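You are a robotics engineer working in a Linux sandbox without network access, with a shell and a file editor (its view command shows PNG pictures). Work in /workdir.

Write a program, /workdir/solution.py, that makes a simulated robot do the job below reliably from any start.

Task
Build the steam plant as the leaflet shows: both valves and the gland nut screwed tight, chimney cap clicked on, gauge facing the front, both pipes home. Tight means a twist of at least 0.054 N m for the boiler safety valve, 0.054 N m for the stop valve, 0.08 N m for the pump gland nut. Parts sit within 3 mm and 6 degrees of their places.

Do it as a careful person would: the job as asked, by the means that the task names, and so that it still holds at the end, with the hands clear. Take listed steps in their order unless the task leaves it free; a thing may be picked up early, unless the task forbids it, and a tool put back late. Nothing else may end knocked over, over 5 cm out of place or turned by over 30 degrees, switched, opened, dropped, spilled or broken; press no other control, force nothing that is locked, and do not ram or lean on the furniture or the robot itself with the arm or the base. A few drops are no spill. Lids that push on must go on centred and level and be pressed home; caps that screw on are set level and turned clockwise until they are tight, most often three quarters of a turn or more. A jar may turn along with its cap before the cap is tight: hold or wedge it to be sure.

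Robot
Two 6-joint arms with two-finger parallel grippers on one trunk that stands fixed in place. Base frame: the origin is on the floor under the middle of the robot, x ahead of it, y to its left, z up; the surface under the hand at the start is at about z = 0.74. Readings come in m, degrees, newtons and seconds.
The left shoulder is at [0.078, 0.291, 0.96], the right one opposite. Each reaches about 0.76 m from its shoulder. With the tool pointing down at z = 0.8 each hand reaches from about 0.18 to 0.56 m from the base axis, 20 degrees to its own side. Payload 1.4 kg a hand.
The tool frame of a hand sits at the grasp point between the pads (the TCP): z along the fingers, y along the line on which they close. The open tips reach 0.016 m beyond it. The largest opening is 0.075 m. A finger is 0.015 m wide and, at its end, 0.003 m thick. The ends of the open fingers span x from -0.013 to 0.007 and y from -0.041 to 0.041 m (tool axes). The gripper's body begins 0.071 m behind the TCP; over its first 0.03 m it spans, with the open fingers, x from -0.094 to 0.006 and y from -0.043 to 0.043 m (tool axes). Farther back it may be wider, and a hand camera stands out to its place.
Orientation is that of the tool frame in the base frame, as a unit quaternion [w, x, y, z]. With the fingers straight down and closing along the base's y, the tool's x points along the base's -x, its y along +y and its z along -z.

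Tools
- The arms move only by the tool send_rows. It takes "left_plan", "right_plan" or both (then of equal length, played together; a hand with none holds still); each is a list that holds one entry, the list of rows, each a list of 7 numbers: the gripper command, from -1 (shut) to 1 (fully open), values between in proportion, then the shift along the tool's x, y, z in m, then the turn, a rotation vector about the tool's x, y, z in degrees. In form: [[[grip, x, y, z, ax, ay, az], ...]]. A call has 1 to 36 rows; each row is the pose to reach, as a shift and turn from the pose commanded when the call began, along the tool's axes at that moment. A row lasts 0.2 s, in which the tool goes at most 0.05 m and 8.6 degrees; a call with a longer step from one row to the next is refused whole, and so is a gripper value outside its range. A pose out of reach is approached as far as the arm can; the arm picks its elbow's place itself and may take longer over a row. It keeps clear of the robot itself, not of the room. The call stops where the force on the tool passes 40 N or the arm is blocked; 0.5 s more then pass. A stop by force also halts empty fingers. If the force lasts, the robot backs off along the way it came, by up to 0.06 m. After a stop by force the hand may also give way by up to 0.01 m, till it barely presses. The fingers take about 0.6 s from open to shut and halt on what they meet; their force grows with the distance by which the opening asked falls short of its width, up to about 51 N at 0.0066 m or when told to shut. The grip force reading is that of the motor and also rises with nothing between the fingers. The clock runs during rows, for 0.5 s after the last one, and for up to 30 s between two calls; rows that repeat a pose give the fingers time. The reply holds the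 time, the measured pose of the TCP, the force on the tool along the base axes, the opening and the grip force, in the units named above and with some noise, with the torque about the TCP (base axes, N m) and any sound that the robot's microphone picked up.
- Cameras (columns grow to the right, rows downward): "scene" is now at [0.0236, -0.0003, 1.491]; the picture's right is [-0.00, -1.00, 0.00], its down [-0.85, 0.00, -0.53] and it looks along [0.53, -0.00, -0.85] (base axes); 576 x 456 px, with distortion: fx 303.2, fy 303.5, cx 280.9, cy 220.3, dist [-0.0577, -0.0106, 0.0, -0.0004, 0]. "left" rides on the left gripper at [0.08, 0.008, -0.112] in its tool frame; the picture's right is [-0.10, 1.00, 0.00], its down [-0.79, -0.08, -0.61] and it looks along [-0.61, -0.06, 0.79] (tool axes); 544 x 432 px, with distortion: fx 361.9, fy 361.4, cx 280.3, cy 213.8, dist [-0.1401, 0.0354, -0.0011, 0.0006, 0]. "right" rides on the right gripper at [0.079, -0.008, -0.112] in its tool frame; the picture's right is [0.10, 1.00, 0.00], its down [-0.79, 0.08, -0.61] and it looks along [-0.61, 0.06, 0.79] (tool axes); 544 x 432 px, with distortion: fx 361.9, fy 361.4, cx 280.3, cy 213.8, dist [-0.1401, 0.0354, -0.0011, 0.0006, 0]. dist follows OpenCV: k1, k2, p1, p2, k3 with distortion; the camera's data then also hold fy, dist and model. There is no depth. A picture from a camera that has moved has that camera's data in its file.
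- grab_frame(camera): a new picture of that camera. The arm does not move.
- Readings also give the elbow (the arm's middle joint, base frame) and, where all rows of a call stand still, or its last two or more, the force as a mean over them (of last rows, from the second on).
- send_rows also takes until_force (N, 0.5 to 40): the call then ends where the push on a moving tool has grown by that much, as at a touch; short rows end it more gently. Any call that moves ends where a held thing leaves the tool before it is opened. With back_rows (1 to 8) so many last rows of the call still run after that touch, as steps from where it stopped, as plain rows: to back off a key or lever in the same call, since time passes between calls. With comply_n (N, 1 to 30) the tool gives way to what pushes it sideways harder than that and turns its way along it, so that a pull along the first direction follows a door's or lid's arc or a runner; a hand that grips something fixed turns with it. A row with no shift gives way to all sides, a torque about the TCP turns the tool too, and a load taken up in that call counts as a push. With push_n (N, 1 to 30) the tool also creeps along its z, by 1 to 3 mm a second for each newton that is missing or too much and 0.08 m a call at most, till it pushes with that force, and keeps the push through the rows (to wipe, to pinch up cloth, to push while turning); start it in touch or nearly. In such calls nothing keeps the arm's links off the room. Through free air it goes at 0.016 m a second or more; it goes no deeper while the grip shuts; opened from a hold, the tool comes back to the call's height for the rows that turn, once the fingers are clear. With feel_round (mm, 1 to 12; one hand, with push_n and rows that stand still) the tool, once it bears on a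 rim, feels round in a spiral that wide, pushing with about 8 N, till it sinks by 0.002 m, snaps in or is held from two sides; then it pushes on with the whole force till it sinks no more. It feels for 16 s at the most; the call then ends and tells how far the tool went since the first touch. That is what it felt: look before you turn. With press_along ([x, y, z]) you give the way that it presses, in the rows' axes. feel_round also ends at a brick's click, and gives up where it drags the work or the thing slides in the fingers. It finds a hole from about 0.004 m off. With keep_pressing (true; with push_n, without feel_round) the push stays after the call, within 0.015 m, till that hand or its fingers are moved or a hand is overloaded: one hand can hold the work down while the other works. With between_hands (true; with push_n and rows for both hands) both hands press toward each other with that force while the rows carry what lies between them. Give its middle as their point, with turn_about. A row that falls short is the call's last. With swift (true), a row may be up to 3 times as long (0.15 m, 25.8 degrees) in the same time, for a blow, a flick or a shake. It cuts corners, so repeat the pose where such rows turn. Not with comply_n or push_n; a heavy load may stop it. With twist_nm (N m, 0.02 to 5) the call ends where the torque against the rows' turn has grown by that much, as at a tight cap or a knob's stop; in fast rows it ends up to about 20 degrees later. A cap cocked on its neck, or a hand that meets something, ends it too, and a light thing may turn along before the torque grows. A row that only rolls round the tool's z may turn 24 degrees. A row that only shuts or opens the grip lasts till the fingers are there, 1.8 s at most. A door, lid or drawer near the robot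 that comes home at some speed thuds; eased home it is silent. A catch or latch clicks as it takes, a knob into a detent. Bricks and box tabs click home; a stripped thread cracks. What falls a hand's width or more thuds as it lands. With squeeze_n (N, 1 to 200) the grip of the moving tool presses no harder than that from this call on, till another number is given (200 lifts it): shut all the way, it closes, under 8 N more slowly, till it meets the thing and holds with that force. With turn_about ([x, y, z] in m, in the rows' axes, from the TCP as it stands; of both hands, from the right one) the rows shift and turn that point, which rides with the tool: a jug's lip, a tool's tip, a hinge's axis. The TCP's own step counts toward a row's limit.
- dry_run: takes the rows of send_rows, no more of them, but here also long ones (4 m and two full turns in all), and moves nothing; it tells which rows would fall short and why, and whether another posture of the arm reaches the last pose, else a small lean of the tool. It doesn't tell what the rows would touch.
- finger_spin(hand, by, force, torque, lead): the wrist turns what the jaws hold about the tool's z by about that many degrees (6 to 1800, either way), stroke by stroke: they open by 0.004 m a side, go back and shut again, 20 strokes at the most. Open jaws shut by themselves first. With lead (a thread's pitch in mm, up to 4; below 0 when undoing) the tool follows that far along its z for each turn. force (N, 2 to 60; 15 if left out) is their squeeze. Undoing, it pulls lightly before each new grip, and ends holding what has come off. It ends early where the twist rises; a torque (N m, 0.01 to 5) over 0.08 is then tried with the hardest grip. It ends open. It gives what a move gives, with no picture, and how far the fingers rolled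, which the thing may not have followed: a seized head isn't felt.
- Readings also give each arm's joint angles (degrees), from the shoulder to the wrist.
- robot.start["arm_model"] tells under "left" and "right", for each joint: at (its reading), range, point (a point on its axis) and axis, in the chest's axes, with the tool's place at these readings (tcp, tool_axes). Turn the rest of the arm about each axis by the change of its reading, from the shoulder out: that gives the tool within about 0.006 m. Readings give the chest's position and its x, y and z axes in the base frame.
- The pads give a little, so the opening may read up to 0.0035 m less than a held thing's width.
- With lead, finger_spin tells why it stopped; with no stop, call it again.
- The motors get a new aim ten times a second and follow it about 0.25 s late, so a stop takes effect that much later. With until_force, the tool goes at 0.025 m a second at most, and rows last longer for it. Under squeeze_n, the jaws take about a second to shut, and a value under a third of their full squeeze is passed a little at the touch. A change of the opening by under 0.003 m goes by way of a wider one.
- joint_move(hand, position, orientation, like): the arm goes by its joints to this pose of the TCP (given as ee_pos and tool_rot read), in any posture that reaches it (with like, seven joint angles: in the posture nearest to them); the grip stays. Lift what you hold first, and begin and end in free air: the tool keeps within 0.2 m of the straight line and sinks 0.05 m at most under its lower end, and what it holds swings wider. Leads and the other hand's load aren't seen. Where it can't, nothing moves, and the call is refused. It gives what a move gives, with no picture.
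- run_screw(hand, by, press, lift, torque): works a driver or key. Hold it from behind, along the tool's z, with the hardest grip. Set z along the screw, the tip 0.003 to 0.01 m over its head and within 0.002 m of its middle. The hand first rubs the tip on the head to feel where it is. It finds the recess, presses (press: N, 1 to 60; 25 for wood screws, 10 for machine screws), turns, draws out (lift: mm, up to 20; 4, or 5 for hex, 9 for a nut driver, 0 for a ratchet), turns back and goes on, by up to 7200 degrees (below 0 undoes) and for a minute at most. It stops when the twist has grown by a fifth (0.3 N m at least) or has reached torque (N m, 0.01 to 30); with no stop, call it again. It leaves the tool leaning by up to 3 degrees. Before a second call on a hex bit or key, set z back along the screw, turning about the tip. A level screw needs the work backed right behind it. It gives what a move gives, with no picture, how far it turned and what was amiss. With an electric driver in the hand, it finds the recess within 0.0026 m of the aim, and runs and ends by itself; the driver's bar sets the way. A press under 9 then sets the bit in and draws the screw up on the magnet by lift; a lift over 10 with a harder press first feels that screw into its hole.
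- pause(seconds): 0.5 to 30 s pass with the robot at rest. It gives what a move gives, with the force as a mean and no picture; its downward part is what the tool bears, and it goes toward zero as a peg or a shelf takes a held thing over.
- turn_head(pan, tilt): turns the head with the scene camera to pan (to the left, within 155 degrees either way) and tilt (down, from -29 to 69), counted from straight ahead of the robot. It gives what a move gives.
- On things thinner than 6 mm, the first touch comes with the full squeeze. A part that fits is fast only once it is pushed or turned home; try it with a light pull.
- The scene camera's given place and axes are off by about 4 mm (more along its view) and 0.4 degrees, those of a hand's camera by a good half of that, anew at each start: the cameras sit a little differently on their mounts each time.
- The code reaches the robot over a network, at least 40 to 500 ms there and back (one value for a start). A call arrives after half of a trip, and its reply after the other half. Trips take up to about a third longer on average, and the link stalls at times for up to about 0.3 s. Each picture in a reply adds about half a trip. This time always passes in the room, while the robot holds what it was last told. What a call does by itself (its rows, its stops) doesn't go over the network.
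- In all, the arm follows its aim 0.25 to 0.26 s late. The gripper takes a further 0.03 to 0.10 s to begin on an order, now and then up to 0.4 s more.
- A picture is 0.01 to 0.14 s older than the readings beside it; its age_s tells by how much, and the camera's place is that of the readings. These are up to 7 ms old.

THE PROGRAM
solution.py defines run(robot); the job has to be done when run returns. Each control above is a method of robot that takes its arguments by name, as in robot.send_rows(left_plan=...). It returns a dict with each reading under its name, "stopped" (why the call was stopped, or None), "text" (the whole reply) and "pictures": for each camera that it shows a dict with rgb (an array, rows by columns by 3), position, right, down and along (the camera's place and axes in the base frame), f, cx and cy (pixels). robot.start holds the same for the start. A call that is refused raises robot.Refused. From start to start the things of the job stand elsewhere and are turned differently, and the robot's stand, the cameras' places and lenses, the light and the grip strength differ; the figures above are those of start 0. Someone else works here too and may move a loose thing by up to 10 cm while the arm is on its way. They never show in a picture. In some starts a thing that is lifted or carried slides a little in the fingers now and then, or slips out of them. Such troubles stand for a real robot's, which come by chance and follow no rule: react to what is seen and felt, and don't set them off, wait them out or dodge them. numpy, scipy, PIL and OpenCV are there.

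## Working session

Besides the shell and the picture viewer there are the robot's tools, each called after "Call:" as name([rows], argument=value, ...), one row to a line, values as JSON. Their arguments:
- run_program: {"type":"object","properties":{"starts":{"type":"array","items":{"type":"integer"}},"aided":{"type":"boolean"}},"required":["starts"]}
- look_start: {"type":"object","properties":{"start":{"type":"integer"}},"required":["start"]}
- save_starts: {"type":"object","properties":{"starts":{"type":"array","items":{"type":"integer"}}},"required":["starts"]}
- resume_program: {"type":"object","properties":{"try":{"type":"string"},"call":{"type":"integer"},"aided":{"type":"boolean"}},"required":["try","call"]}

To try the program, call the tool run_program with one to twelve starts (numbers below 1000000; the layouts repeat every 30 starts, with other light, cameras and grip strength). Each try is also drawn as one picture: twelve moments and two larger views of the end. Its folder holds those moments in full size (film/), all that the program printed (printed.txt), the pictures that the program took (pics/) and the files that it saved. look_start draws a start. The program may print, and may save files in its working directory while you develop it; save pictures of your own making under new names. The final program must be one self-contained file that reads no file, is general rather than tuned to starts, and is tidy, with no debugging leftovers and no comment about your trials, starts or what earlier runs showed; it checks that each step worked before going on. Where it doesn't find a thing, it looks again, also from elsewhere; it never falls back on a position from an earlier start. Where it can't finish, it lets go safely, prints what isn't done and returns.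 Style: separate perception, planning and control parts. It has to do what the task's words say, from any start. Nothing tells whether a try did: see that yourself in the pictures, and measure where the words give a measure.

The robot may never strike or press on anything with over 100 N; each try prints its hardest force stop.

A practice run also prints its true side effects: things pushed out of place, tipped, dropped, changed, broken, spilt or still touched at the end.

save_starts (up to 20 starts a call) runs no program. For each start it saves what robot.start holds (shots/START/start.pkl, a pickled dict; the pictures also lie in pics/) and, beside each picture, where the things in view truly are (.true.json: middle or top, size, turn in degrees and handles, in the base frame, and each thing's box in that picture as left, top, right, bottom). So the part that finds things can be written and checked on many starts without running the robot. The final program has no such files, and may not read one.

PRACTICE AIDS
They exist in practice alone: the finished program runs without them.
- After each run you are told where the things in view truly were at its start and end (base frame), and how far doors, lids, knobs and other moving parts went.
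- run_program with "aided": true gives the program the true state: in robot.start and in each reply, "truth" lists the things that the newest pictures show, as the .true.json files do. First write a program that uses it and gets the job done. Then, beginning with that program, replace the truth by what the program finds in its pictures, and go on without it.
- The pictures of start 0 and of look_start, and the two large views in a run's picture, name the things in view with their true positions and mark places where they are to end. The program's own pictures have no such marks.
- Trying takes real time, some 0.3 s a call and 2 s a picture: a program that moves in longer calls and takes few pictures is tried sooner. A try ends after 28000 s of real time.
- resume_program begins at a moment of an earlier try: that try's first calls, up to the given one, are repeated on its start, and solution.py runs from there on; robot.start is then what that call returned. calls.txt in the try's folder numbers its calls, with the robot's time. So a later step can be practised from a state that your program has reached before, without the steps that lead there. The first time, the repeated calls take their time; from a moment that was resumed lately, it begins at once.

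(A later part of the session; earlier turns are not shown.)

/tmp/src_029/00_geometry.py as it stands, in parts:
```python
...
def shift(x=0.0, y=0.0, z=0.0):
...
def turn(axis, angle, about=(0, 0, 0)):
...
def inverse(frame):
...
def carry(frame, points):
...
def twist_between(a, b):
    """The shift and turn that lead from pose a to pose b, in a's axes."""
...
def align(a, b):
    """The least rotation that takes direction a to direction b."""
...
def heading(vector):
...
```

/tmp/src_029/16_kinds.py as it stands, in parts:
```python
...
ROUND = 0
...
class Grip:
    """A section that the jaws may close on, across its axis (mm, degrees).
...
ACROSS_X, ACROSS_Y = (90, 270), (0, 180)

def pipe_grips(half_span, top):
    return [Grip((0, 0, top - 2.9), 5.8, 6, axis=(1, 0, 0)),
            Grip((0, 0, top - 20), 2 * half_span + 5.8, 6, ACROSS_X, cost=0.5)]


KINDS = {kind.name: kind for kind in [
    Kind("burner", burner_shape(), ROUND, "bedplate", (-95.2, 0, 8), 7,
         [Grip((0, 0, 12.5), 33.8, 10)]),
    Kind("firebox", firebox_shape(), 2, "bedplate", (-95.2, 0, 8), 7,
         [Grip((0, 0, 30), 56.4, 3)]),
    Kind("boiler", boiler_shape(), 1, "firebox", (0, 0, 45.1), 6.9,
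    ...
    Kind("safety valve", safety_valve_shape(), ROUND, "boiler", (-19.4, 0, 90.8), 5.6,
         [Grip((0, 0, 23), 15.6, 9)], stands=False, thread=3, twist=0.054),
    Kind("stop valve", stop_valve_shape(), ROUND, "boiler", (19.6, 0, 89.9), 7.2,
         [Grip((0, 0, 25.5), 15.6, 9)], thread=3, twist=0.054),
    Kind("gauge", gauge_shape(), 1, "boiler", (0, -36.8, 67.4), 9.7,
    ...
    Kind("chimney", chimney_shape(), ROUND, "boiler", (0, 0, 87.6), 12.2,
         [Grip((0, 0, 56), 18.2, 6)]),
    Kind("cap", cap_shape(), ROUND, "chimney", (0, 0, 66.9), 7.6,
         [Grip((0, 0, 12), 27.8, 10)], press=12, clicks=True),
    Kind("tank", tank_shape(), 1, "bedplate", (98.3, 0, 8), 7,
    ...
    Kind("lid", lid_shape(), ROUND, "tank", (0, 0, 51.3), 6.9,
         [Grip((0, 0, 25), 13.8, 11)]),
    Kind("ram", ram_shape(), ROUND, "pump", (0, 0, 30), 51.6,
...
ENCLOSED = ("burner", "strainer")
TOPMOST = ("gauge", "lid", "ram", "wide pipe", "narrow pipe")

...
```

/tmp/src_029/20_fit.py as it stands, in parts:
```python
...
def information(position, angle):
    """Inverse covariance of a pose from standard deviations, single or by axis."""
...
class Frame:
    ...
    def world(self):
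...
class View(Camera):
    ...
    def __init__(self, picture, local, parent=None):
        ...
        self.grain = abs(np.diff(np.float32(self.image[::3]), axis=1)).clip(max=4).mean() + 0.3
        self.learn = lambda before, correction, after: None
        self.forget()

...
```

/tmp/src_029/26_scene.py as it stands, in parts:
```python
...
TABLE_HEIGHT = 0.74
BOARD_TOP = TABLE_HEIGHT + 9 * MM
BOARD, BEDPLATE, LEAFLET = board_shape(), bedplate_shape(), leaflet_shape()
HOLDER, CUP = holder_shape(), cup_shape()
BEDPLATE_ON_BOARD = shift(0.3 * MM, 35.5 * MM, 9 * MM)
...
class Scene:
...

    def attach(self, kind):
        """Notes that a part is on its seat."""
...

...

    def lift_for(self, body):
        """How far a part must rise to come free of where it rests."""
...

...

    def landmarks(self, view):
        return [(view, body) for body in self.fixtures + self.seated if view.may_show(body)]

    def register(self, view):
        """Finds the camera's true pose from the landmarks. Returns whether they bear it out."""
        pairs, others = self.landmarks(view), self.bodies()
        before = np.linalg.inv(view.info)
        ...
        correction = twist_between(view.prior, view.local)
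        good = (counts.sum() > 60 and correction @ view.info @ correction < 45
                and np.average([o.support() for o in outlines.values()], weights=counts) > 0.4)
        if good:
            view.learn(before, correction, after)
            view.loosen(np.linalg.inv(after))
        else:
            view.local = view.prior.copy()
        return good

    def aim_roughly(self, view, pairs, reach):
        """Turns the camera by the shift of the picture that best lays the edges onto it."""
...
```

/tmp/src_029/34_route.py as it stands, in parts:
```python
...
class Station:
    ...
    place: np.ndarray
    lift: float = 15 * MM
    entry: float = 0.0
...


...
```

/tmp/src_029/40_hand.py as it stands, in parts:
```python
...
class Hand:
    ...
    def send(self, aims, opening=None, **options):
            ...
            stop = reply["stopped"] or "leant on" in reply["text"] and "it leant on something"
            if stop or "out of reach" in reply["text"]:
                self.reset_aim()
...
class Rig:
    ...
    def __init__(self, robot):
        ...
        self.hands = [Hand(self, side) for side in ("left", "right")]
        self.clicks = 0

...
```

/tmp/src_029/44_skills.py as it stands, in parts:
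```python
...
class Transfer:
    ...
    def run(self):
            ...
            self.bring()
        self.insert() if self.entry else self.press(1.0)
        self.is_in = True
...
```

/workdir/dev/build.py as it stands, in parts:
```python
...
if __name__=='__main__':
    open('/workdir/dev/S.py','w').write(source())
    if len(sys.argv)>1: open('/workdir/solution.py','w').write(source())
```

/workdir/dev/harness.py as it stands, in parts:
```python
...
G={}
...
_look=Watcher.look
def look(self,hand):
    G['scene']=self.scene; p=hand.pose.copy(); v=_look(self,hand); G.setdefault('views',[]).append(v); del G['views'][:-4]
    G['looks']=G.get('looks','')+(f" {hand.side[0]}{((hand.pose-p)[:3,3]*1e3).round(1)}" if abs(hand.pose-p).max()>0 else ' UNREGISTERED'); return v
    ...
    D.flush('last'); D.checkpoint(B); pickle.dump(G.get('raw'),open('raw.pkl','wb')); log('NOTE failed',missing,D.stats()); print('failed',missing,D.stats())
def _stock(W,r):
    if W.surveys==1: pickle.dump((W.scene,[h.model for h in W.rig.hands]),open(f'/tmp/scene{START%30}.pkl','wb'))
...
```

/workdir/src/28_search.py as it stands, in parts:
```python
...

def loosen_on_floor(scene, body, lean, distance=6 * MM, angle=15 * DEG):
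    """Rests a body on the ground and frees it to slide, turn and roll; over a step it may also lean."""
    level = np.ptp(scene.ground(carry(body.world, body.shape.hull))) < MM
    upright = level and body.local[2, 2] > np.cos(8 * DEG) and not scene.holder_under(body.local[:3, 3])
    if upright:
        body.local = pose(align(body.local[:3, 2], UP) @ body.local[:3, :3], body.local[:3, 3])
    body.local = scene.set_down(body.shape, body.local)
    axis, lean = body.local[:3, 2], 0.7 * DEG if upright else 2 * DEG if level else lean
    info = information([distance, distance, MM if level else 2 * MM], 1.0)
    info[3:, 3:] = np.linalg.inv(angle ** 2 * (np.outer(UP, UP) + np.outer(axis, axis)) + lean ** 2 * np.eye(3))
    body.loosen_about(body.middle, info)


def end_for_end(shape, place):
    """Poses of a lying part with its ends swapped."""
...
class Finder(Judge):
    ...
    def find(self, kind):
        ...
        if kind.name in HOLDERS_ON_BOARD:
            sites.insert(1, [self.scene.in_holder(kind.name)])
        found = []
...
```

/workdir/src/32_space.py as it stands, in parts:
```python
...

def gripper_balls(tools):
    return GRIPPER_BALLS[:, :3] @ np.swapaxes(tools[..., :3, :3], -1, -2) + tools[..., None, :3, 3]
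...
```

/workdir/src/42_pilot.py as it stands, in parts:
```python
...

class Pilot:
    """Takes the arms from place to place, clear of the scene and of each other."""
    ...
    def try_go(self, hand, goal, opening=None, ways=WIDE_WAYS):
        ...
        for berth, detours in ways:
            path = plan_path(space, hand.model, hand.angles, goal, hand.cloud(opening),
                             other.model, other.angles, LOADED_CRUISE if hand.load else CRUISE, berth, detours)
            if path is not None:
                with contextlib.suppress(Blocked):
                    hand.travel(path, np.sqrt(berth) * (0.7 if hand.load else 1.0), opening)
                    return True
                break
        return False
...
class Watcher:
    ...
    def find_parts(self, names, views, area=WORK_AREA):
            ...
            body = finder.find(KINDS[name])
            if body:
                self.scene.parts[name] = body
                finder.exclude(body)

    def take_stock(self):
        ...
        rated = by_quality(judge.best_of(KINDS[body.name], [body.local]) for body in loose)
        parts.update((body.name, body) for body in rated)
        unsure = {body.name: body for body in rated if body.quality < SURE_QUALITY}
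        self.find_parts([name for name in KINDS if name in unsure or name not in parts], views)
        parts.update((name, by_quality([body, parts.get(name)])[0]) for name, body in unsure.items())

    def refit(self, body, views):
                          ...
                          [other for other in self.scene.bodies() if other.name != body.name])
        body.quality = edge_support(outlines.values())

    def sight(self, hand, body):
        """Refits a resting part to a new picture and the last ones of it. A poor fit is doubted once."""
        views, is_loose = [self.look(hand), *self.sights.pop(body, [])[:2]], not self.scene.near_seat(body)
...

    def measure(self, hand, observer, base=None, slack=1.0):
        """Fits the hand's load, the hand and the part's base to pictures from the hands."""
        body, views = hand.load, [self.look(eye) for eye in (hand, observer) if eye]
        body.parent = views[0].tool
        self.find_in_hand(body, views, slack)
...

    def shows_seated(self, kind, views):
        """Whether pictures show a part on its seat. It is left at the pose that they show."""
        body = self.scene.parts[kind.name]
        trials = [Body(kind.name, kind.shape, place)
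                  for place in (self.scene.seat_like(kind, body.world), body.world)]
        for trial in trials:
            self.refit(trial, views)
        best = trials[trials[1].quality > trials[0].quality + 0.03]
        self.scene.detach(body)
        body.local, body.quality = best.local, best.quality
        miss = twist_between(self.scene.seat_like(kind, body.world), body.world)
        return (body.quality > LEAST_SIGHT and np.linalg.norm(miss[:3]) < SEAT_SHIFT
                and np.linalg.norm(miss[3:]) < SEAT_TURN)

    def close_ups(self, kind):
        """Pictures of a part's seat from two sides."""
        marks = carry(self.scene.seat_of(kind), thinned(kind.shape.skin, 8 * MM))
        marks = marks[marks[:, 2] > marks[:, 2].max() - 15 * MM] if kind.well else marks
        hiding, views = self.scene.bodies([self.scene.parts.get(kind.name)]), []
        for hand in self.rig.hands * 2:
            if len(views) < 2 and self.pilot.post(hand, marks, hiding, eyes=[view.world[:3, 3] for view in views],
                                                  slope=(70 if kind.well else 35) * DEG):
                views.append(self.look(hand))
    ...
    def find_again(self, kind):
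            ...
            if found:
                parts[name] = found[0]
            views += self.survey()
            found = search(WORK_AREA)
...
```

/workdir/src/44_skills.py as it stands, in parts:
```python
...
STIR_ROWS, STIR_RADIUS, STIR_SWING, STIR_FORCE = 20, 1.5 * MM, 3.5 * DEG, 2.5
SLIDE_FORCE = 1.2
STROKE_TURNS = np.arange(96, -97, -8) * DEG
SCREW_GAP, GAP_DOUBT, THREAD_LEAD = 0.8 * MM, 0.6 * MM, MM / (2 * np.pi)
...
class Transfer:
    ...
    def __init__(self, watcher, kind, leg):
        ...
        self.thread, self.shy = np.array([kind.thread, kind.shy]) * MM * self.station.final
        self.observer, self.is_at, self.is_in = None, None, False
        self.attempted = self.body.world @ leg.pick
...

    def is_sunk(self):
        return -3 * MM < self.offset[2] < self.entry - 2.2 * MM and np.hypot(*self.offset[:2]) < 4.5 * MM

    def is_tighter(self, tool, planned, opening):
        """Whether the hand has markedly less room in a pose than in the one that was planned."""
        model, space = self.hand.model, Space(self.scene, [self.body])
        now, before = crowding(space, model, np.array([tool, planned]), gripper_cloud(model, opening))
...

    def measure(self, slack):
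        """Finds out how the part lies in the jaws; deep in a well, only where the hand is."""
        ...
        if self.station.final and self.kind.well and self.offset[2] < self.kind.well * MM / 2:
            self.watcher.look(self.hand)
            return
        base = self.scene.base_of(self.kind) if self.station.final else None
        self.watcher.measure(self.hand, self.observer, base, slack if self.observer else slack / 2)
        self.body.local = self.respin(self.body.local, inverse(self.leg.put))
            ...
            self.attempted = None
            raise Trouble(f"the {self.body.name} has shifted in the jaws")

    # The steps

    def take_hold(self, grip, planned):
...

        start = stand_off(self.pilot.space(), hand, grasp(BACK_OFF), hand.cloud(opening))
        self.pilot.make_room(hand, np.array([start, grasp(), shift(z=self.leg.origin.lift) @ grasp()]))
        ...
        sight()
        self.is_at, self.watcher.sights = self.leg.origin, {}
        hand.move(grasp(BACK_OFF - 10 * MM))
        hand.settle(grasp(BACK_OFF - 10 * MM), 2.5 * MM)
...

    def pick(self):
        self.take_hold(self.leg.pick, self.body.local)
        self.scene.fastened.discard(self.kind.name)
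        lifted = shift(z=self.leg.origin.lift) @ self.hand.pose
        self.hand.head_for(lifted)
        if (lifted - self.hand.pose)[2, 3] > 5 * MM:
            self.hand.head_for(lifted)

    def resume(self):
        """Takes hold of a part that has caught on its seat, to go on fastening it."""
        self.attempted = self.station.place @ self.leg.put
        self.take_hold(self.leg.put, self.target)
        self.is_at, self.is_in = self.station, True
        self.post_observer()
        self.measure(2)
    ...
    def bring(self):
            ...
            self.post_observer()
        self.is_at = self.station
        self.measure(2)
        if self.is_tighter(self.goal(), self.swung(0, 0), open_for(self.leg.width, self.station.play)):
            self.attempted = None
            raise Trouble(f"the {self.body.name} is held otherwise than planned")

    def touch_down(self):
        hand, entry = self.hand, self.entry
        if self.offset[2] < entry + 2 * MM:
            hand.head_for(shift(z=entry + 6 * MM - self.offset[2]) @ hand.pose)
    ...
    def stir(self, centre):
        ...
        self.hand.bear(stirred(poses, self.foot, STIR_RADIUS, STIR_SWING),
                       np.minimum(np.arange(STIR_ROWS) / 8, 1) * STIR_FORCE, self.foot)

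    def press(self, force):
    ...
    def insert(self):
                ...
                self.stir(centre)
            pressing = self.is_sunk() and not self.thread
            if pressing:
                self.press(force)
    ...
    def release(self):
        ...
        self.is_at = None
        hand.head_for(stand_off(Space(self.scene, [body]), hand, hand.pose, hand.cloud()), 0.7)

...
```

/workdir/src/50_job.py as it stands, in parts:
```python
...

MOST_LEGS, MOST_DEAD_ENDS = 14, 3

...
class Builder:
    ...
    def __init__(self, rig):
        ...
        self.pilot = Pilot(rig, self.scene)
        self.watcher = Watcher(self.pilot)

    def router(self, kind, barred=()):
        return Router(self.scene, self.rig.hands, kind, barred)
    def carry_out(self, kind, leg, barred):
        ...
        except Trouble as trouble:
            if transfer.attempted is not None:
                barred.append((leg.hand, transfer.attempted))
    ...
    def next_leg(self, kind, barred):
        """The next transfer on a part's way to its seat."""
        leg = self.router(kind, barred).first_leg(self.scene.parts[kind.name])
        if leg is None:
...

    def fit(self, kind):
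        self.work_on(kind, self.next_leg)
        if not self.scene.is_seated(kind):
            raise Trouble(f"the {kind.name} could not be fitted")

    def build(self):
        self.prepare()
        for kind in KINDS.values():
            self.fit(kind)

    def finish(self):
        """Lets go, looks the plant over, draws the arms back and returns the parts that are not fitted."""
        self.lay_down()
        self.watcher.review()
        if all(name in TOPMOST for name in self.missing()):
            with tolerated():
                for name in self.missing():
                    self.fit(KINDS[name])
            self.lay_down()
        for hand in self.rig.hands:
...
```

```bash
cd /workdir; cat > /tmp/e1.py <<'E'
import sys; sys.path.insert(0,'/workdir/dev')
from ed import *
f='16_kinds.py'
method(f,'pipe_grips','''
def pipe_grips(half_span, top):
    """On the bar; and for a lying pipe across both legs or both unions, or on one of them."""
    grips = [Grip((0, 0, top - 2.9), 5.8, 6, axis=(1, 0, 0))]
    for height, width, front in (top - 20, 5.8, -2), (top - 16, 5.8, 2), (13, 11, -2), (13, 11, 2):
        grips.append(Grip((0, 0, height), 2 * half_span + width, 6, ACROSS_X, cost=0.5, front=front))
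        grips += [Grip((x, 0, height), width, 10, ACROSS_X, cost=3.0, front=front) for x in (half_span, -half_span)]
    return grips
''')
sub(f,'[Grip((0, 0, 12.5), 33.8, 10)]','[Grip((0, 0, 12.5), 33.8, 10), Grip((0, 0, 4.5), 33.8, 10, cost=2.0)]')
sub(f,'[Grip((0, 0, 23), 15.6, 9)], stands=False, thread','[Grip((0, 0, 23), 15.6, 9), Grip((0, 0, 15), 15.6, 10, cost=3.0, front=1)],\n         stands=False, thread')
sub(f,'[Grip((0, 0, 25.5), 15.6, 9)], thread','[Grip((0, 0, 25.5), 15.6, 9), Grip((0, 0, 25.5), 15.6, 12, cost=2.0, front=2),\n          Grip((0, 0, 6), 13.2, 10, cost=3.0)], thread')
sub(f,'[Grip((0, 0, 56), 18.2, 6)]','[Grip((0, 0, 56), 18.2, 6), Grip((0, 0, 25), 18.2, 10, cost=3.0)]')
sub(f,'[Grip((0, 0, 12), 27.8, 10)]','[Grip((0, 0, 12), 27.8, 10), Grip((0, 0, 3), 21, 12, cost=3.0)]')
sub(f,'[Grip((0, 0, 25), 13.8, 11)]','[Grip((0, 0, 25), 13.8, 11), Grip((0, 0, 7.9), 50.4, 10, cost=3.0)]')
E
python3 /tmp/e1.py; python3 dev/build.py; (dev/py mc.py 14 "narrow pipe" "wide pipe" lid > /tmp/mc1.txt 2>&1 &) ; dev/py mc.py 14 cap "stop valve" "safety valve" burner > /tmp/mc2.txt 2>&1; sleep 20; cat /tmp/mc1.txt /tmp/mc2.txt | cut -c1-420
```

```text
narrow pipe -- 30 8 30 14 30 29 29 30 30 29 29 29 30 83s
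     0:x0.39 plant(140,-78) up-0.1 gap27 pick
cap 5 5 -- 5 5 6 -- 4 -- 10 5 5 4 -- 10s
     2:x0.42 plant(-55,-100) up-1.0 gap14 pick; 6:x0.47 plant(-64,-47) up0.3 gap10 NOPICK; 8:x0.59 plant(-56,-23) up0.3 gap3 NOPICK; 13:x0.47 plant(-122,-44) up-1.0 gap6 pick
stop valve 16 6 -- 4 16 16 16 14 4 -- -- 9 11 17 37s
     2:x0.57 plant(-178,51) up0.1 gap16 NOPICK; 9:x0.55 plant(-59,-18) up-1.0 gap4 NOPICK; 10:x0.61 plant(-62,33) up0.1 gap5 NOPICK
safety valve 16 25 16 16 16 18 16 17 16 16 22 -- 16 8 56s
     11:x0.44 plant(-199,-31) up0.0 gap3 NOPICK
burner 14 21 3 3 14 12 3 15 10 4 4 14 11 4 24s
     
```

```bash
cd /workdir; cat /tmp/mc1.txt | cut -c1-300; cat > dev/mc2.py <<'E'
from mc import *
_c=Router.cheapest
def ch(R,st,*a): r=_c(R,st,*a); R.last=(*r,st); return r
Router.cheapest=ch
def desc(T): z=T[:3,2]; return f"{np.arccos(-z[2])/DEG:.0f}@{heading(z)/DEG:.0f}y{T[2,1]:.1f}"
name=sys.argv[1]
for i in map(int,sys.argv[2:]):
    f,fu,hands,kind,body,gap=case(name,i); R=Router(fu,hands,kind); leg=R.first_leg(body); cost,chain,st=R.last; o=st[0]
    s=f'{i} bed {fu.bedplate.world[0,3]:.2f} cost {cost:.0f} n{len(R.grasps.poses)}:'
    for h,fam,s2 in chain:
        l=R.leg(o,h,fam,s2); m=R.grasps.family==fam
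        s+=f" [{'LR'[h]} w{l.width*1e3:.0f} z{(l.pick@shift(z=.01))[2,3]*1e3:.0f} {desc(o.place@l.pick)}({o.prices[h,m].min():.1f}) -> {desc(s2.place@l.put)}({s2.prices[h,m].min():.1f}) {'F' if s2.final else 'H' if s2.entry else s2.place[:2,3]}]"; o=s2
    print(s)
E
dev/py mc2.py "narrow pipe" 1 3 5 2 4
```

```text
narrow pipe -- 30 8 30 14 30 29 29 30 30 29 29 29 30 83s
     0:x0.39 plant(140,-78) up-0.1 gap27 pick
1 bed 0.52 cost 30 n1536: [R w45 z15 6@108y0.0(1.6) -> 6@90y0.0(2.3) [ 0.44 -0.22]] [R w45 z13 46@90y-0.0(9.1) -> 50@0y-0.0(6.2) H] [L w6 z41 15@0y0.3(0.9) -> 15@0y0.3(0.6) F]
3 bed 0.62 cost 30 n1536: [R w45 z15 16@-21y0.0(1.2) -> 16@90y0.0(2.5) [ 0.47 -0.33]] [R w45 z13 46@90y-0.0(8.9) -> 50@-0y-0.0(5.9) H] [R w6 z42 25@54y0.3(1.6) -> 25@54y0.3(1.0) F]
5 bed 0.52 cost 30 n1536: [R w45 z13 36@-22y0.0(1.6) -> 36@90y0.0(3.0) [ 0.38 -0.23]] [R w45 z13 46@90y-0.0(9.0) -> 50@0y0.0(6.1) H] [R w6 z41 18@35y-0.3(1.0) -> 18@35y-0.3(0.7) F]
2 bed 0.52 cost 8 n1536: [R w6 z45 29@-15y0.4(1.5) -> 76@21y-1.0(3.6) F]
4 bed 0.57 cost 14 n1536: [R w6 z45 21@38y0.4(7.1) -> 75@-0y-1.0(4.1) F]
```

```bash
cd /workdir; pkill -f mc.py; python3 - <<'E'
import sys; sys.path.insert(0,'/workdir/dev')
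from ed import *
sub('16_kinds.py','grips = [Grip((0, 0, top - 2.9), 5.8, 6, axis=(1, 0, 0))]','grips = [Grip((0, 0, top - 2.9), 5.8, depth, axis=(1, 0, 0), cost=cost) for depth, cost in ((6, 0), (14, 3))]')
E
python3 dev/build.py; (dev/py mc2.py "narrow pipe" 0 1 3 5 6 > /tmp/a.txt &); time dev/py mc2.py "wide pipe" 1 4 5 0; sleep 5; cat /tmp/a.txt
```

```text
1 bed 0.47 cost 25 n2906: [R w59 z14 16@33y-0.0(1.4) -> 16@60y-0.0(2.1) [ 0.36 -0.16]] [R w6 z57 4@-120y-0.1(8.6) -> 90@-0y1.0(6.8) F]
4 bed 0.47 cost 26 n2906: [R w11 z13 26@69y-0.0(2.1) -> 26@60y-0.0(2.9) [0.3  0.19]] [L w6 z57 4@-120y-0.1(8.5) -> 90@0y1.0(6.7) F]
5 bed 0.52 cost 26 n2906: [R w11 z14 6@89y-0.0(2.3) -> 6@60y-0.0(2.9) [ 0.36 -0.26]] [R w6 z57 4@-120y-0.1(8.6) -> 90@-0y1.0(6.2) F]
0 bed 0.52 cost 8 n2906: [L w6 z57 22@1y0.3(1.0) -> 75@11y-1.0(4.2) F]
0 bed 0.47 cost inf n1924:
1 bed 0.52 cost 30 n1924: [R w45 z15 6@108y0.0(1.6) -> 6@90y0.0(2.3) [ 0.44 -0.22]] [R w45 z13 46@90y-0.0(9.1) -> 50@0y-0.0(6.2) H] [L w6 z41 15@0y0.3(0.9) -> 15@0y0.3(0.6) F]
3 bed 0.62 cost 30 n1924: [R w45 z15 16@-21y0.0(1.2) -> 16@90y0.0(2.5) [ 0.47 -0.33]] [R w45 z13 46@90y-0.0(8.9) -> 50@-0y-0.0(5.9) H] [R w6 z42 25@54y0.3(1.6) -> 25@54y0.3(1.0) F]
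5 bed 0.52 cost 30 n1924: [R w45 z13 36@-22y0.0(1.6) -> 36@90y0.0(3.0) [ 0.38 -0.23]] [R w45 z13 46@90y-0.0(9.0) -> 50@0y0.0(6.1) H] [R w6 z41 18@35y-0.3(1.0) -> 18@35y-0.3(0.7) F]
6 bed 0.52 cost 29 n1924: [R w45 z11 4@140y0.0(1.1) -> 4@-60y0.0(2.4) [ 0.36 -0.23]] [R w45 z13 46@120y-0.0(8.6) -> 50@-0y-0.0(6.3) H] [R w6 z40 25@55y-0.3(1.1) -> 25@55y-0.3(0.8) F]
real	0m33.336s
user	0m30.117s
sys	0m3.040s
```

```bash
cd /workdir; python3 - <<'E'
import re,glob,collections,numpy as np
base={'boiler':'firebox','safety valve':'boiler','stop valve':'boiler','gauge':'boiler','chimney':'boiler','cap':'chimney','strainer':'tank','lid':'tank','gland nut':'pump','ram':'pump'}
D=collections.defaultdict(list); low=[]
for f in sorted(glob.glob('runs/02[789]_start*/log.txt')):
    for l in open(f):
        m=re.match(r'\[(\d+)\] measure (.*?) q .*base \[[^]]*\] \[([^]]*)\]',l) or re.match(r'\[(\d+)\] CONFIRM (.*?) (?:True|False) q .*base q \[([^]]*)\]',l)
        if m and m[2] in base:
            v=[float(x) for x in m[3].split(',') if float(x)>0]; D[base[m[2]]]+=v
            if v and np.mean(v)<.55: low.append(f"{f[5:8]}.{f[14:-8]}@{m[1]} {base[m[2]]}{v}")
for k,v in D.items(): print(k,len(v),np.percentile(v,[1,3,10,50]).round(2))
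print('; '.join(low)[:2500])
E
```

```text
firebox 317 [0.48 0.53 0.6  0.77]
boiler 1442 [0.49 0.54 0.6  0.73]
chimney 233 [0.47 0.55 0.66 0.86]
tank 403 [0.08 0.44 0.59 0.74]
pump 720 [0.26 0.36 0.49 0.7 ]
027.22@337 boiler[0.19, 0.8]; 027.22@505 boiler[0.13, 0.81]; 027.24@998 pump[0.47]; 027.24@1015 pump[0.32, 0.42]; 027.24@1019 pump[0.32, 0.42, 0.54, 0.49]; 027.4@800 pump[0.42, 0.38]; 028.2@754 pump[0.38, 0.39]; 028.22@862 pump[0.15, 0.34]; 028.23@674 pump[0.63, 0.44]; 028.24@668 pump[0.53]; 028.24@671 pump[0.53]; 029.112@873 pump[0.12, 0.27]; 029.112@879 pump[0.18, 0.25]; 029.112@883 pump[0.18, 0.25, 0.24, 0.28]; 029.112@899 pump[0.26, 0.35]; 029.90@683 pump[0.48]; 029.93@743 pump[0.26, 0.64]; 029.93@750 pump[0.54]; 029.93@757 pump[0.28, 0.52]; 029.93@769 pump[0.37]; 029.93@775 pump[0.42]; 029.93@778 pump[0.41]; 029.93@781 pump[0.45]; 029.93@788 pump[0.41]; 029.93@791 pump[0.43]; 029.93@794 pump[0.46]; 029.93@801 pump[0.47]; 029.93@804 pump[0.45]; 029.93@807 pump[0.48]; 029.93@812 pump[0.41]; 029.93@818 pump[0.46]; 029.93@821 pump[0.38]; 029.93@824 pump[0.5]; 029.93@831 pump[0.43]; 029.93@834 pump[0.43]; 029.93@837 pump[0.38]; 029.93@846 pump[0.44]; 029.93@849 pump[0.41]; 029.93@852 pump[0.44]; 029.93@857 pump[0.39]; 029.93@863 pump[0.38]; 029.93@866 pump[0.37]; 029.93@869 pump[0.36]; 029.93@878 pump[0.37, 0.35]; 029.93@882 pump[0.44, 0.37]; 029.93@886 pump[0.33, 0.33]; 029.93@890 pump[0.44, 0.37]; 029.93@894 pump[0.44, 0.36]; 029.93@898 pump[0.43, 0.36]; 029.93@903 pump[0.4]; 029.93@911 pump[0.51, 0.39]; 029.93@917 pump[0.5, 0.38]; 029.93@1361 tank[0.08, 0.03, 0.32, 0.17]; 029.93@1365 tank[0.08, 0.03, 0.32, 0.18, 0.09, 0.08]; 029.94@869 pump[0.51, 0.34]; 029.94@1012 tank[0.34, 0.61, 0.32, 0.61]; 029.97@173 boiler[0.2, 0.35]; 029.97@180 boiler[0.25, 0.35]
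```

```bash
cd /workdir; cat > /tmp/e2.py <<'E'
import sys; sys.path.insert(0,'/workdir/dev')
from ed import *
# ---- kinds
f='16_kinds.py'
sub(f,'TOPMOST = ("gauge", "lid", "ram", "wide pipe", "narrow pipe")',
 'PINNED_BY = {"firebox": "boiler", "boiler": "wide pipe", "pump": "wide pipe", "tank": "narrow pipe", "gland nut": "ram"}')
# ---- scene
f='26_scene.py'
sub(f,'''    def attach(self, kind):''','''    def is_pinned(self, kind):
        """Whether a later part holds this one down."""
        return self.parts.get(PINNED_BY.get(kind.name)) in self.seated

    def note(self, body):
        """Notes where a part has been found; the parts that sit on it go along."""
        self.parts[body.name] = body
        for rider in self.seated:
            if rider.parent.name == body.name:
                rider.parent = body

    def attach(self, kind):''')
method(f,'lift_for','''
    def holder_of(self, shape, place):
        points = carry(place, shape.hull)
        return self.holder_under(points[points[:, 2].argmin()])

    def lift_for(self, body):
        """How far a part must rise to come free of where it rests."""
        if self.near_seat(body):
            return LIFT + KINDS[body.name].rim
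        holder = self.holder_of(body.shape, body.world)
        return LIFT + (holder.shape.high[2] if holder else 0)
''')
sub(f,'BOARD_TOP = TABLE_HEIGHT + 9 * MM\n','BOARD_TOP = TABLE_HEIGHT + 9 * MM\nLIFT = 15 * MM\n')
sub('34_route.py','lift: float = 15 * MM','lift: float = LIFT')
method(f,'landmarks','''
    def landmarks(self, view):
        return [(view, body) for body in self.fixtures + self.seated
                if self.board in body.chain() and view.may_show(body)]
''')
sub(f,'''    def register(self, view):
        """Finds the camera's true pose from the landmarks. Returns whether they bear it out."""
        pairs, others = self.landmarks(view), self.bodies()''','''    def register(self, view, loose=None):
        """Finds the camera's true pose from the landmarks, or a loose part. Returns whether they bear it out."""
        pairs, others = self.landmarks(view) + [(view, loose)] * bool(loose), self.bodies()''')
sub(f,'''        if good:
            view.learn(before, correction, after)
''','''        if good and not loose:
            view.learn(before, correction, after)
        if good:
''')
# ---- search
f='28_search.py'
method(f,'loosen_on_floor','''
def loosen_on_floor(scene, body, lean, distance=6 * MM, angle=15 * DEG):
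    """Rests a body on the ground and frees it to slide, turn and roll; over a step or in a holder it may lean."""
    level = np.ptp(scene.ground(carry(body.world, body.shape.hull))) < MM
    is_held = body.local[2, 2] > 0.8 and scene.holder_of(body.shape, body.local)
    upright = level and body.local[2, 2] > np.cos(8 * DEG) and not is_held
    if upright:
        body.local = pose(align(body.local[:3, 2], UP) @ body.local[:3, :3], body.local[:3, 3])
    body.local = scene.set_down(body.shape, body.local)
    axis, lean = body.local[:3, 2], 6 * DEG if is_held else 0.7 * DEG if upright else 2 * DEG if level else lean
    info = information([distance, distance, MM if level else 2 * MM], 1.0)
    info[3:, 3:] = np.linalg.inv(angle ** 2 * (np.outer(UP, UP) + np.outer(axis, axis)) + lean ** 2 * np.eye(3))
    body.loosen_about(body.local[:3, 3] if is_held else body.middle, info)
''')
sub(f,'''            sites.insert(1, [self.scene.in_holder(kind.name)])''','''            leans = [turn(axis, angle * DEG) for axis in (X_AXIS, Y_AXIS) for angle in (14, -14)]
            sites.insert(1, [self.scene.in_holder(kind.name) @ lean for lean in [np.eye(4), *leans]])''')
# ---- hand
f='40_hand.py'
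method(f,'cloud','')
method(f,'bear','''
    def bear(self, poses, forces, point, in_line=0.0):
        """Goes through poses, one a row, with a point of the tool bearing down.

        The share in_line of the force comes from aiming straight lower, so that a part sinks without drift."""
        levers = self.levers(point) @ -UP
        give = levers @ (levers / STIFFNESS)
        lowered = np.array([shift(z=-in_line * give * force) @ tool for tool, force in zip(poses, forces)])
        self.send(self.solve(lowered) + self.lead + (1 - in_line) * np.outer(forces, levers / STIFFNESS))
''')
sub(f,'''            if stop or "out of reach" in reply["text"]:''','''            self.rig.has_knocked |= bool(stop)
            if stop or "out of reach" in reply["text"]:''')
sub(f,'''        self.clicks = 0''','''        self.clicks, self.has_knocked = 0, False''')
# ---- pilot
f='42_pilot.py'
method(f,'space','''
    def carried(self, hand):
        return [body for body in self.scene.parts.values() if hand.frame in body.chain()]

    def space(self):
        return Space(self.scene, [body for hand in self.rig.hands for body in self.carried(hand)])

    def cloud(self, hand, opening):
        """Points on the gripper, at its widest, and on its load, in the tool frame."""
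        return np.vstack([gripper_cloud(hand.model, max(hand.opening, opening or 0))] + [
            carry(inverse(hand.pose) @ body.world, thinned(body.shape.skin, 5 * MM)) for body in self.carried(hand)])

    def drive(self, hand, path, pace, opening, space):
        """Travels a path. The jaws move on the way, unless they would sweep near something."""
        is_late = opening is not None and abs(opening - hand.opening) > 2 * MM and space.measure(
            hand.model.tool(path[::2]), swept_fingers(hand.opening, opening))[0].min() < 5 * MM
        hand.travel(path, pace, None if is_late else opening)
        if is_late:
            hand.grip(opening)
''')
sub(f,'goal, hand.cloud(opening),','goal, self.cloud(hand, opening),')
sub(f,'hand.travel(path, np.sqrt(berth) * (0.7 if hand.load else 1.0), opening)','self.drive(hand, path, np.sqrt(berth) * (0.7 if hand.load else 1.0), opening, space)')
sub('32_space.py','''def gripper_balls(tools):''','''def swept_fingers(opening, new_opening):
    """Points that the fingers' ends pass as the jaws move, in the tool frame."""
    end = thinned(FINGER_CLOUD[FINGER_CLOUD[:, 2] > -0.02], 5 * MM)
    half = np.vstack([end + Y_AXIS * width / 2 for width in np.linspace(opening, new_opening, 6)])
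    return np.vstack([half, half * [1, -1, 1]])


def gripper_balls(tools):''')
method(f,'look','''
    def look(self, hand, loose=None):
        view = hand.look()
        view.is_placed = self.scene.register(view) or bool(loose) and self.scene.register(view, loose)
        if view.is_placed:
            hand.anchor(view)
        return view
''')
sub(f,'''            if body:
                self.scene.parts[name] = body
''','''            if body:
                self.scene.note(body)
                self.sights[name] = list(views)
''')
sub(f,'''        parts.update((body.name, body) for body in rated)
''','''        for body in rated:
            self.scene.note(body)
            self.sights[body.name] = views
''')
sub(f,'''        parts.update((name, by_quality([body, parts.get(name)])[0]) for name, body in unsure.items())''',
'''        for name, body in unsure.items():
            self.scene.note(by_quality([body, parts.get(name)])[0])''')
method(f,'sight','''
    def refind(self, body, views):
        """A copy of a resting part, fitted to pictures."""
        if not self.scene.near_seat(body):
            return Judge(self.scene, views).follow(body)
        return self.refit(Body(body.name, body.shape, body.local), views)

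    def sight(self, hand, body):
        """Refits a resting part to a new picture, and to earlier ones if they agree. A poor fit is doubted once."""
        view, earlier = self.look(hand, body), self.sights.pop(body.name, [])
        earlier = earlier and view.is_placed and best_views(earlier, body, neighbours(body, self.scene.bodies()), 2)
        found = self.refind(body, [view, *(earlier or [])])
        if earlier and found.quality < SURE_QUALITY:
            alone = self.refind(body, [view])
            if alone.quality > found.quality + 0.12:
                found, earlier = alone, []
        body.local, body.quality = found.local, found.quality
        is_new = not self.scene.near_seat(body) and not any(is_same(body, other) for other in self.doubted)
        if body.quality < (FAIR_SIGHT if is_new else LEAST_SIGHT):
            self.doubted.append(copy.copy(body))
            raise Lost(f"the {body.name} is not where it was")
        self.sights[body.name] = [view] * view.is_placed + (earlier or [])
''')
sub(f,'''        body.quality = edge_support(outlines.values())

''','''        body.quality = edge_support(outlines.values())
        return body

''')
sub(f,'''    def measure(self, hand, observer, base=None, slack=1.0):''','''    def measure(self, hand, observer, base=None, slack=1.0, earlier=()):''')
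sub(f,'''[self.look(eye) for eye in (hand, observer) if eye]
        body.parent''','''[*(self.look(eye) for eye in (hand, observer) if eye), *earlier]
        body.parent''')
method(f,'shows_seated','''
    def shows_seated(self, kind, views):
        """Whether pictures show a part on its seat. It is left at the pose that they show."""
        body = self.scene.parts[kind.name]
        seat = self.scene.seat_like(kind, body.world)

        def better(best, places, by):
            rival = by_quality(self.refit(Body(kind.name, kind.shape, place), views) for place in places)[0]
            return rival if best is None or rival.quality > best.quality + by else best

        best = better(better(None, [seat], 0), [body.world], 0.03)
        if best.quality < LEAST_QUALITY and not kind.well:
            best = better(best, [seat @ mishap for mishap in mishaps(kind)], 0.12)
        self.scene.detach(body)
        body.local, body.quality = best.local, best.quality
        miss = twist_between(self.scene.seat_like(kind, body.world), body.world)
        return (body.quality > LEAST_SIGHT and np.linalg.norm(miss[:3]) < SEAT_SHIFT
                and np.linalg.norm(miss[3:]) < SEAT_TURN)
''')
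sub(f,'''class Pilot:''','''def mishaps(kind):
    """How a part may stand beside its seat: tilted, or up on its pins and turned or shifted."""
    raised, sides = shift(z=min(kind.entry, 8) * MM), [sign * axis for axis in (X_AXIS, Y_AXIS) for sign in (1, -1)]
    places = [shift(z=3 * MM) @ turn(side, 8 * DEG) for side in sides] + [raised @ shift(*(6 * MM * s)) for s in sides]
    if kind.symmetry != ROUND:
        places += [lift @ turn(UP, yaw * DEG) for yaw in (12, -12, 25, -25) for lift in (np.eye(4), raised)]
    return places


class Pilot:''')
sub(f,'''        for hand in self.rig.hands * 2:
            if len(views) < 2 and self.pilot.post(hand, marks, hiding, eyes=[view.world[:3, 3] for view in views],
                                                  slope=(70 if kind.well else 35) * DEG):''','''        for hand in [hand for hand in self.rig.hands * 2 if not hand.load]:
            if len(views) < 2 and self.pilot.post(hand, marks, hiding + self.rig.other(hand).bodies(),
                                                  eyes=[view.world[:3, 3] for view in views],
                                                  slope=(70 if kind.well else 35) * DEG):''')
method(f,'review','''
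    def review(self, skipped=()):
        """Checks that the parts which can be seen are still on their seats."""
        self.rig.has_knocked = False
        kinds = [kind for kind in KINDS.values() if self.scene.is_seated(kind)]
        views = [view for kind in kinds if kind.name in ("boiler", "pump") for view in self.close_ups(kind)]
        for kind in kinds:
            if kind.name not in (*ENCLOSED, *skipped) and self.scene.board in self.scene.base_of(kind).chain():
                self.confirm(kind, views)
''')
sub(f,'''        parts[name] = found[0]
        if found[0] is last''','''        self.scene.note(found[0])
        if found[0] is last''')
# ---- skills
f='44_skills.py'
sub(f,'SLIDE_FORCE = 1.2\n','SLIDE_FORCE, SLIDE_STEP, LONG_ENTRY = 1.2, 8 * MM, 15 * MM\n')
method(f,'is_sunk','''
    def is_sunk(self):
        depth, aside = self.entry - self.offset[2], np.hypot(*self.offset[:2])
        return ((4 * MM if self.entry > LONG_ENTRY else 2.2 * MM) < depth < self.entry + 3 * MM
                and aside < np.interp(depth, (7 * MM, 14 * MM), (4.5 * MM, 8 * MM)))
''')
sub(f,'''    def measure(self, slack):''','''    def measure(self, slack, earlier=()):''')
sub(f,'''            self.watcher.look(self.hand)
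            return
''','''            return [self.watcher.look(self.hand)]
''')
sub(f,'''        self.watcher.measure(self.hand, self.observer, base, slack if self.observer else slack / 2)''',
 '''        views = self.watcher.measure(self.hand, self.observer, base, slack if self.observer else slack / 2, earlier)''')
sub(f,'''            raise Trouble(f"the {self.body.name} has shifted in the jaws")
''','''            raise Trouble(f"the {self.body.name} has shifted in the jaws")
        return views
''')
sub(f,'grasp(BACK_OFF), hand.cloud(opening))','grasp(BACK_OFF), gripper_cloud(hand.model, opening))')
sub(f,'hand, hand.pose, hand.cloud()), 0.7)','hand, hand.pose, gripper_cloud(hand.model, opening)), 0.7)')
sub(f,'''        self.is_at, self.watcher.sights = self.leg.origin, {}
''','''        self.is_at = self.leg.origin
        del self.watcher.sights[body.name]
''')
method(f,'pick','''
    def pick(self):
        """Takes the part and lifts it: out of a holder or seat along its own axis."""
        way = self.body.local[:3, 2] if self.leg.origin.lift > LIFT and self.body.local[2, 2] > 0.85 else UP
        self.take_hold(self.leg.pick, self.body.local)
        self.scene.fastened.discard(self.kind.name)
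        lifted = shift(*(way * self.leg.origin.lift)) @ self.hand.pose
        self.hand.head_for(lifted)
        if (lifted - self.hand.pose)[2, 3] > 5 * MM:
            self.hand.head_for(lifted)
''')
method(f,'post_observer','''
    def post(self, observer, eyes=()):
        """Brings a hand to where it sees the part go in; with eyes, from another side than theirs."""
        hand, hover = self.hand, self.goal(self.rim + HOVER)
        tools = [hover, self.goal(), self.goal() @ shift(z=-0.09), self.goal(0.06) @ shift(z=-BACK_OFF)]
        if self.thread:
            tools += [self.swung(angle, 0) for angle in self.stroke_range()[::3]]
        path = hand.model.solve(np.array(tools))
        marks = carry(shift(z=self.rim + 3 * MM) @ self.target, thinned(self.kind.shape.skin, 8 * MM))
        hiding = self.scene.bodies([self.body]) + arm_bodies(hand.model, path[0], hand.opening)
        if eyes:
            return self.pilot.post(observer, marks, hiding, eyes=eyes)
        return self.pilot.post(observer, marks, hiding, path, [carry(hover, hand.model.mount[:3, 3])],
                               along=hover[:3, 1])

    def post_observer(self):
        """Has the other hand watch, or else keep out of the way."""
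        other = self.pilot.rig.other(self.hand)
        self.observer = other if self.post(other) else None
        if not self.observer:
            self.pilot.park(other)

    def check_base(self, views):
        """Looks closer at the part that this one goes onto, if the pictures do not bear it out."""
        base = self.scene.base_of(self.kind)
        outlines = [Outline(view, base, self.scene.bodies()) for view in views]
        if base in self.scene.seated and sum(map(len, outlines)) > 40 and edge_support(outlines) < LEAST_SIGHT:
            if not self.watcher.confirm(KINDS[base.name], views):
                self.attempted = None
                raise Trouble(f"the {base.name} has left its seat")
            self.post_observer()
            self.measure(1)

    def triangulate(self, views):
        """Measures with the observer's picture from a second side, if the hand's own does not show the foot."""
        foot, observer = self.body.world[:3, 3], self.observer
        if observer and len(views) > 1 and not views[0].contains(views[0].project(foot)):
            if self.post(observer, [views[1].world[:3, 3]]):
                second = self.watcher.look(observer)
                self.post_observer()
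                self.measure(1, [second] * second.is_placed)
''')
sub(f,'''        self.is_at = self.station
        self.measure(2)
        if self.is_tighter''','''        self.is_at = self.station
        views = self.measure(2)
        if self.station.final:
            self.check_base(views)
        if self.entry:
            self.triangulate(views)
        if self.is_tighter''')
sub(f,'''    def touch_down(self):
        hand, entry = self.hand, self.entry
''','''    def touch_down(self):
        hand, entry, self.has_touched = self.hand, self.entry, self.station.final
''')
sub(f,'self.observer, self.is_at, self.is_in = None, None, False','self.observer, self.is_at, self.is_in, self.has_touched = None, None, False, False')
sub(f,'''np.minimum(np.arange(STIR_ROWS) / 8, 1) * STIR_FORCE, self.foot)
''','''np.minimum(np.arange(STIR_ROWS) / 8, 1) * STIR_FORCE, self.foot, 0.5 * (self.entry > LONG_ENTRY))

    def slide(self):
        """Lowers the part through a long bore, a step at a time. Returns whether it followed."""
        while self.offset[2] > LONG_ENTRY:
            top = self.offset[2]
            poses = [self.goal(height) for height in np.linspace(top - 2 * MM, top - SLIDE_STEP, 5)]
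            self.hand.bear(stirred(poses, self.foot, MM, 0), np.full(5, SLIDE_FORCE / 2), self.foot, 1.0)
            if self.offset[2] > top - 0.4 * SLIDE_STEP:
                return False
        return True
''')
sub(f,'''        with contextlib.suppress(Blocked):
            self.hand.bear(stirred(poses, self.foot, MM, 1.5 * DEG) if self.entry else poses, forces, self.foot)
''','''        with contextlib.suppress(Blocked):
            self.hand.bear(stirred(poses, self.foot, MM, 1.5 * DEG) if self.entry else poses, forces, self.foot,
                           0.4 * (self.entry > LONG_ENTRY))
''')
sub(f,'pressing = self.is_sunk() and not self.thread\n','pressing = self.is_sunk() and not self.thread and self.slide()\n')
# ---- job
f='50_job.py'
sub(f,'MOST_LEGS, MOST_DEAD_ENDS = 14, 3','MOST_LEGS, MOST_DEAD_ENDS, MOST_REPAIRS = 14, 3, 6')
sub(f,'''        self.watcher = Watcher(self.pilot)
''','''        self.watcher = Watcher(self.pilot)
        self.fitted, self.doubtful = set(), []
''')
sub(f,'''            if transfer.attempted is not None:''','''            self.rig.has_knocked |= transfer.has_touched
            if transfer.attempted is not None:''')
sub(f,'''        """The next transfer on a part's way to its seat."""
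''','''        """The next transfer on a part's way to its seat; none while an earlier part is off its own."""
        if self.rig.has_knocked:
            self.watcher.review(self.doubtful)
        if self.missing()[0] != kind.name:
            return None
''')
method(f,'fit','''
    def fit(self, kind):
        """Fits a part, or puts one right that has been disturbed."""
        is_repair = kind.name in self.fitted
        self.lay_down()
        if not self.scene.is_pinned(kind):
            self.work_on(kind, self.next_leg)
        if self.scene.is_seated(kind):
            self.fitted.add(kind.name)
            self.rig.has_knocked |= is_repair
        elif self.missing()[0] == kind.name:
            self.lay_down()
            body = self.scene.parts.get(kind.name)
            if not (is_repair and body and self.scene.near_seat(body)):
                raise Trouble(f"the {kind.name} could not be fitted")
            self.scene.attach(kind)
            self.doubtful.append(kind.name)
''')
method(f,'build','''
    def build(self):
        """Fits the first part that is missing, till a last look finds none."""
        self.prepare()
        for _ in range(len(KINDS) + 2 * MOST_REPAIRS):
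            if not self.missing():
                self.watcher.review(self.doubtful)
            if not self.missing():
                return
            self.fit(KINDS[self.missing()[0]])
''')
method(f,'finish','''
    def finish(self):
        """Lets go, draws the arms back and returns the parts that are not surely fitted."""
        self.lay_down()
        for hand in self.rig.hands:
            with tolerated():
                self.pilot.park(hand)
        return self.doubtful + self.missing()
''')
E
python3 /tmp/e2.py && python3 dev/build.py && grep -n "is_placed\|\.cloud(" src/*.py | cut -c1-140; grep -n "def overview" -A8 src/40_hand.py | tail -4; grep -n "def contains" -A3 src/20_fit.py; grep -n "def hull\|self.hull" src/10_shape.py
```

```text
src/42_pilot.py:70:            path = plan_path(space, hand.model, hand.angles, goal, self.cloud(hand, opening),
src/42_pilot.py:114:        view.is_placed = self.scene.register(view) or bool(loose) and self.scene.register(view, loose)
src/42_pilot.py:115:        if view.is_placed:
src/42_pilot.py:180:        earlier = earlier and view.is_placed and best_views(earlier, body, neighbours(body, self.scene.bodies()), 2)
src/42_pilot.py:191:        self.sights[body.name] = [view] * view.is_placed + (earlier or [])
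src/44_skills.py:229:                self.measure(1, [second] * second.is_placed)
268-        picture = self.call("grab_frame", camera="scene")["pictures"]["scene"]
269-        view = View(picture, camera_pose(picture)).loosen(information(5 * MM, 0.5 * DEG))
270-        view.screens = [body for hand in self.hands for body in hand.bodies()]
271-        return view
83:    def contains(self, pixels, margin=3):
84-        return ((pixels > margin) & (pixels < self.size - 1 - margin)).all(-1)
85-
86-    def may_show(self, body):
123:        self.hull = every[ConvexHull(every).vertices]
```

```bash
cd /workdir; cat > /tmp/e3.py <<'E'
import sys; sys.path.insert(0,'/workdir/dev')
from ed import *
sub('20_fit.py','''        self.learn = lambda before, correction, after: None
''','''        self.learn, self.is_placed = lambda before, correction, after: None, False
''')
f='26_scene.py'
sub(f,'''        good = (counts.sum() > 60 and correction @ view.info @ correction < 45
                and np.average([o.support() for o in outlines.values()], weights=counts) > 0.4)
        if good and not loose:
            view.learn(before, correction, after)
        if good:
            view.loosen(np.linalg.inv(after))
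        else:
            view.local = view.prior.copy()
        return good
''','''        view.is_placed = bool(counts.sum() > 60 and correction @ view.info @ correction < 45
                              and np.average([o.support() for o in outlines.values()], weights=counts) > 0.4)
        if view.is_placed and not loose:
            view.learn(before, correction, after)
        if view.is_placed:
            view.loosen(np.linalg.inv(after))
        else:
            view.local = view.prior.copy()
        return view.is_placed
''')
f='42_pilot.py'
sub(f,'''        view.is_placed = self.scene.register(view) or bool(loose) and self.scene.register(view, loose)
        if view.is_placed:
''','''        if self.scene.register(view) or loose and self.scene.register(view, loose):
''')
sub(f,'''        view, earlier = self.look(hand, body), self.sights.pop(body.name, [])
        earlier = earlier and view.is_placed and best_views(earlier, body, neighbours(body, self.scene.bodies()), 2)
        found = self.refind(body, [view, *(earlier or [])])
''','''        view = self.look(hand, body)
        earlier = [other for other in self.sights.pop(body.name, []) if other.is_placed and view.is_placed]
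        earlier = earlier and best_views(earlier, body, neighbours(body, self.scene.bodies()), 2)
        found = self.refind(body, [view, *earlier])
''')
sub(f,'[view] * view.is_placed + (earlier or [])','[view, *earlier]')
sub(f,'hand.model.tool(path[::2])','hand.model.tool(path[:len(path) // 2 + 1:2])')
f='44_skills.py'
sub(f,'hand, entry, self.has_touched = self.hand, self.entry, self.station.final','hand, entry = self.hand, self.entry')
sub(f,'''        self.insert() if self.entry''','''        self.has_touched = self.station.final
        self.insert() if self.entry''')
f='50_job.py'
sub(f,'''        if not self.scene.is_pinned(kind):
''','''        if not (is_repair and self.watcher.confirm(kind, []) or self.scene.is_pinned(kind)):
''')
h='/workdir/dev/harness.py'
sub(h,"def look(self,hand):","def look(self,hand,*a):"); sub(h,"v=_look(self,hand);","v=_look(self,hand,*a);")
sub(h,"def _stock(W,r):","wrap_method(Watcher,'review',lambda W,r,*a: log('NOTE review',[n for n in G['B'].fitted if not W.scene.is_seated(KINDS[n])]))\nwrap_method(Hand,'grip',before=lambda h,o,*a: sys._getframe(2).f_code.co_name=='drive' and log('NOTE late jaws'))\ndef _stock(W,r):")
E
python3 /tmp/e3.py && python3 dev/build.py; cat > dev/t98.py <<'E'
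from t_find import *
B,vs=views_all('029_start98',984,918,905); W=B.watcher; W.sights={}
for n,b in B.scene.parts.items(): b.shape=KINDS[n].shape
W.find_parts(['narrow pipe'],vs,((.25,-.1),(.55,.2))); b=B.scene.parts['narrow pipe']; print(b.middle,b.quality,np.arccos(b.world[2,2])/DEG)
f=W.refind(b,vs[2:4]); print(f.middle,f.quality,np.arccos(f.world[2,2])/DEG)
l=B.router(KINDS['narrow pipe']).first_leg(b); print(l.cost,l.origin.lift)
B,vs=views_all('029_start118',38,57); W=B.watcher; b=B.scene.parts['strainer']; print(b.middle*1e3)
for v in vs[13:]:
    if np.linalg.norm(v.world[:3,3]-b.middle)>.2: continue
    r=v.is_placed or B.scene.register(v,b); e=best_views([x for x in vs[:13] if x.is_placed],b,[],2)
    for V in [v],[v,*e]: f=W.refind(b,V); print(r,len(V),(f.middle-b.middle)*1e3,round(f.quality,2))
B,vs=views_all('029_start97',[int(f.split('ck')[-1][:-4]) for f in sorted(glob.glob('/workdir/runs/029_start97/m/ck*.pkl'),key=lambda f:int(f.split('ck')[-1][:-4])) if int(f.split('ck')[-1][:-4])>150][0],181,170); W=B.watcher
k=KINDS['boiler']; print(len(vs),W.shows_seated(k,vs[:2]),B.scene.parts['boiler'].quality,twist_between(B.scene.seat_of(k),B.scene.parts['boiler'].world)*np.repeat([1e3,1/DEG],3))
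E
dev/py t98.py; grep -m2 "boiler.*TRUE" <(tac runs/029_start97/log.txt) | cut -c1-200
```

```text
[0.39 0.06 0.78] 1.0932304717615562 18.45516545734326
[0.39 0.06 0.78] 1.0525560022653737 18.287166077486443
3.545685608174951 0.0263075
[612.18  83.38 748.84]
4 False 0.4643149968215094 [-8.29 -3.96  0.79 -0.25 -3.07 13.29]
[266] CONFIRM boiler False q 0.41 base q [0.59, 0.76, 0.66, 0.75] [-7.8 -2.3 1.4 0.5 -1.2 12.9] TRUE [0.47, 0.119, 0.852] yaw -70.0 tilt 0 z [0.802, 0.902] r[-0.4 -0.1 0.6]
[262] CONFIRM boiler False q 0.31 base q [0.54, 0.76] [-1.6 -2.1 3.1 1. -1.9 2.9] TRUE [0.47, 0.119, 0.852] yaw -70.0 tilt 0 z [0.802, 0.902] 
```

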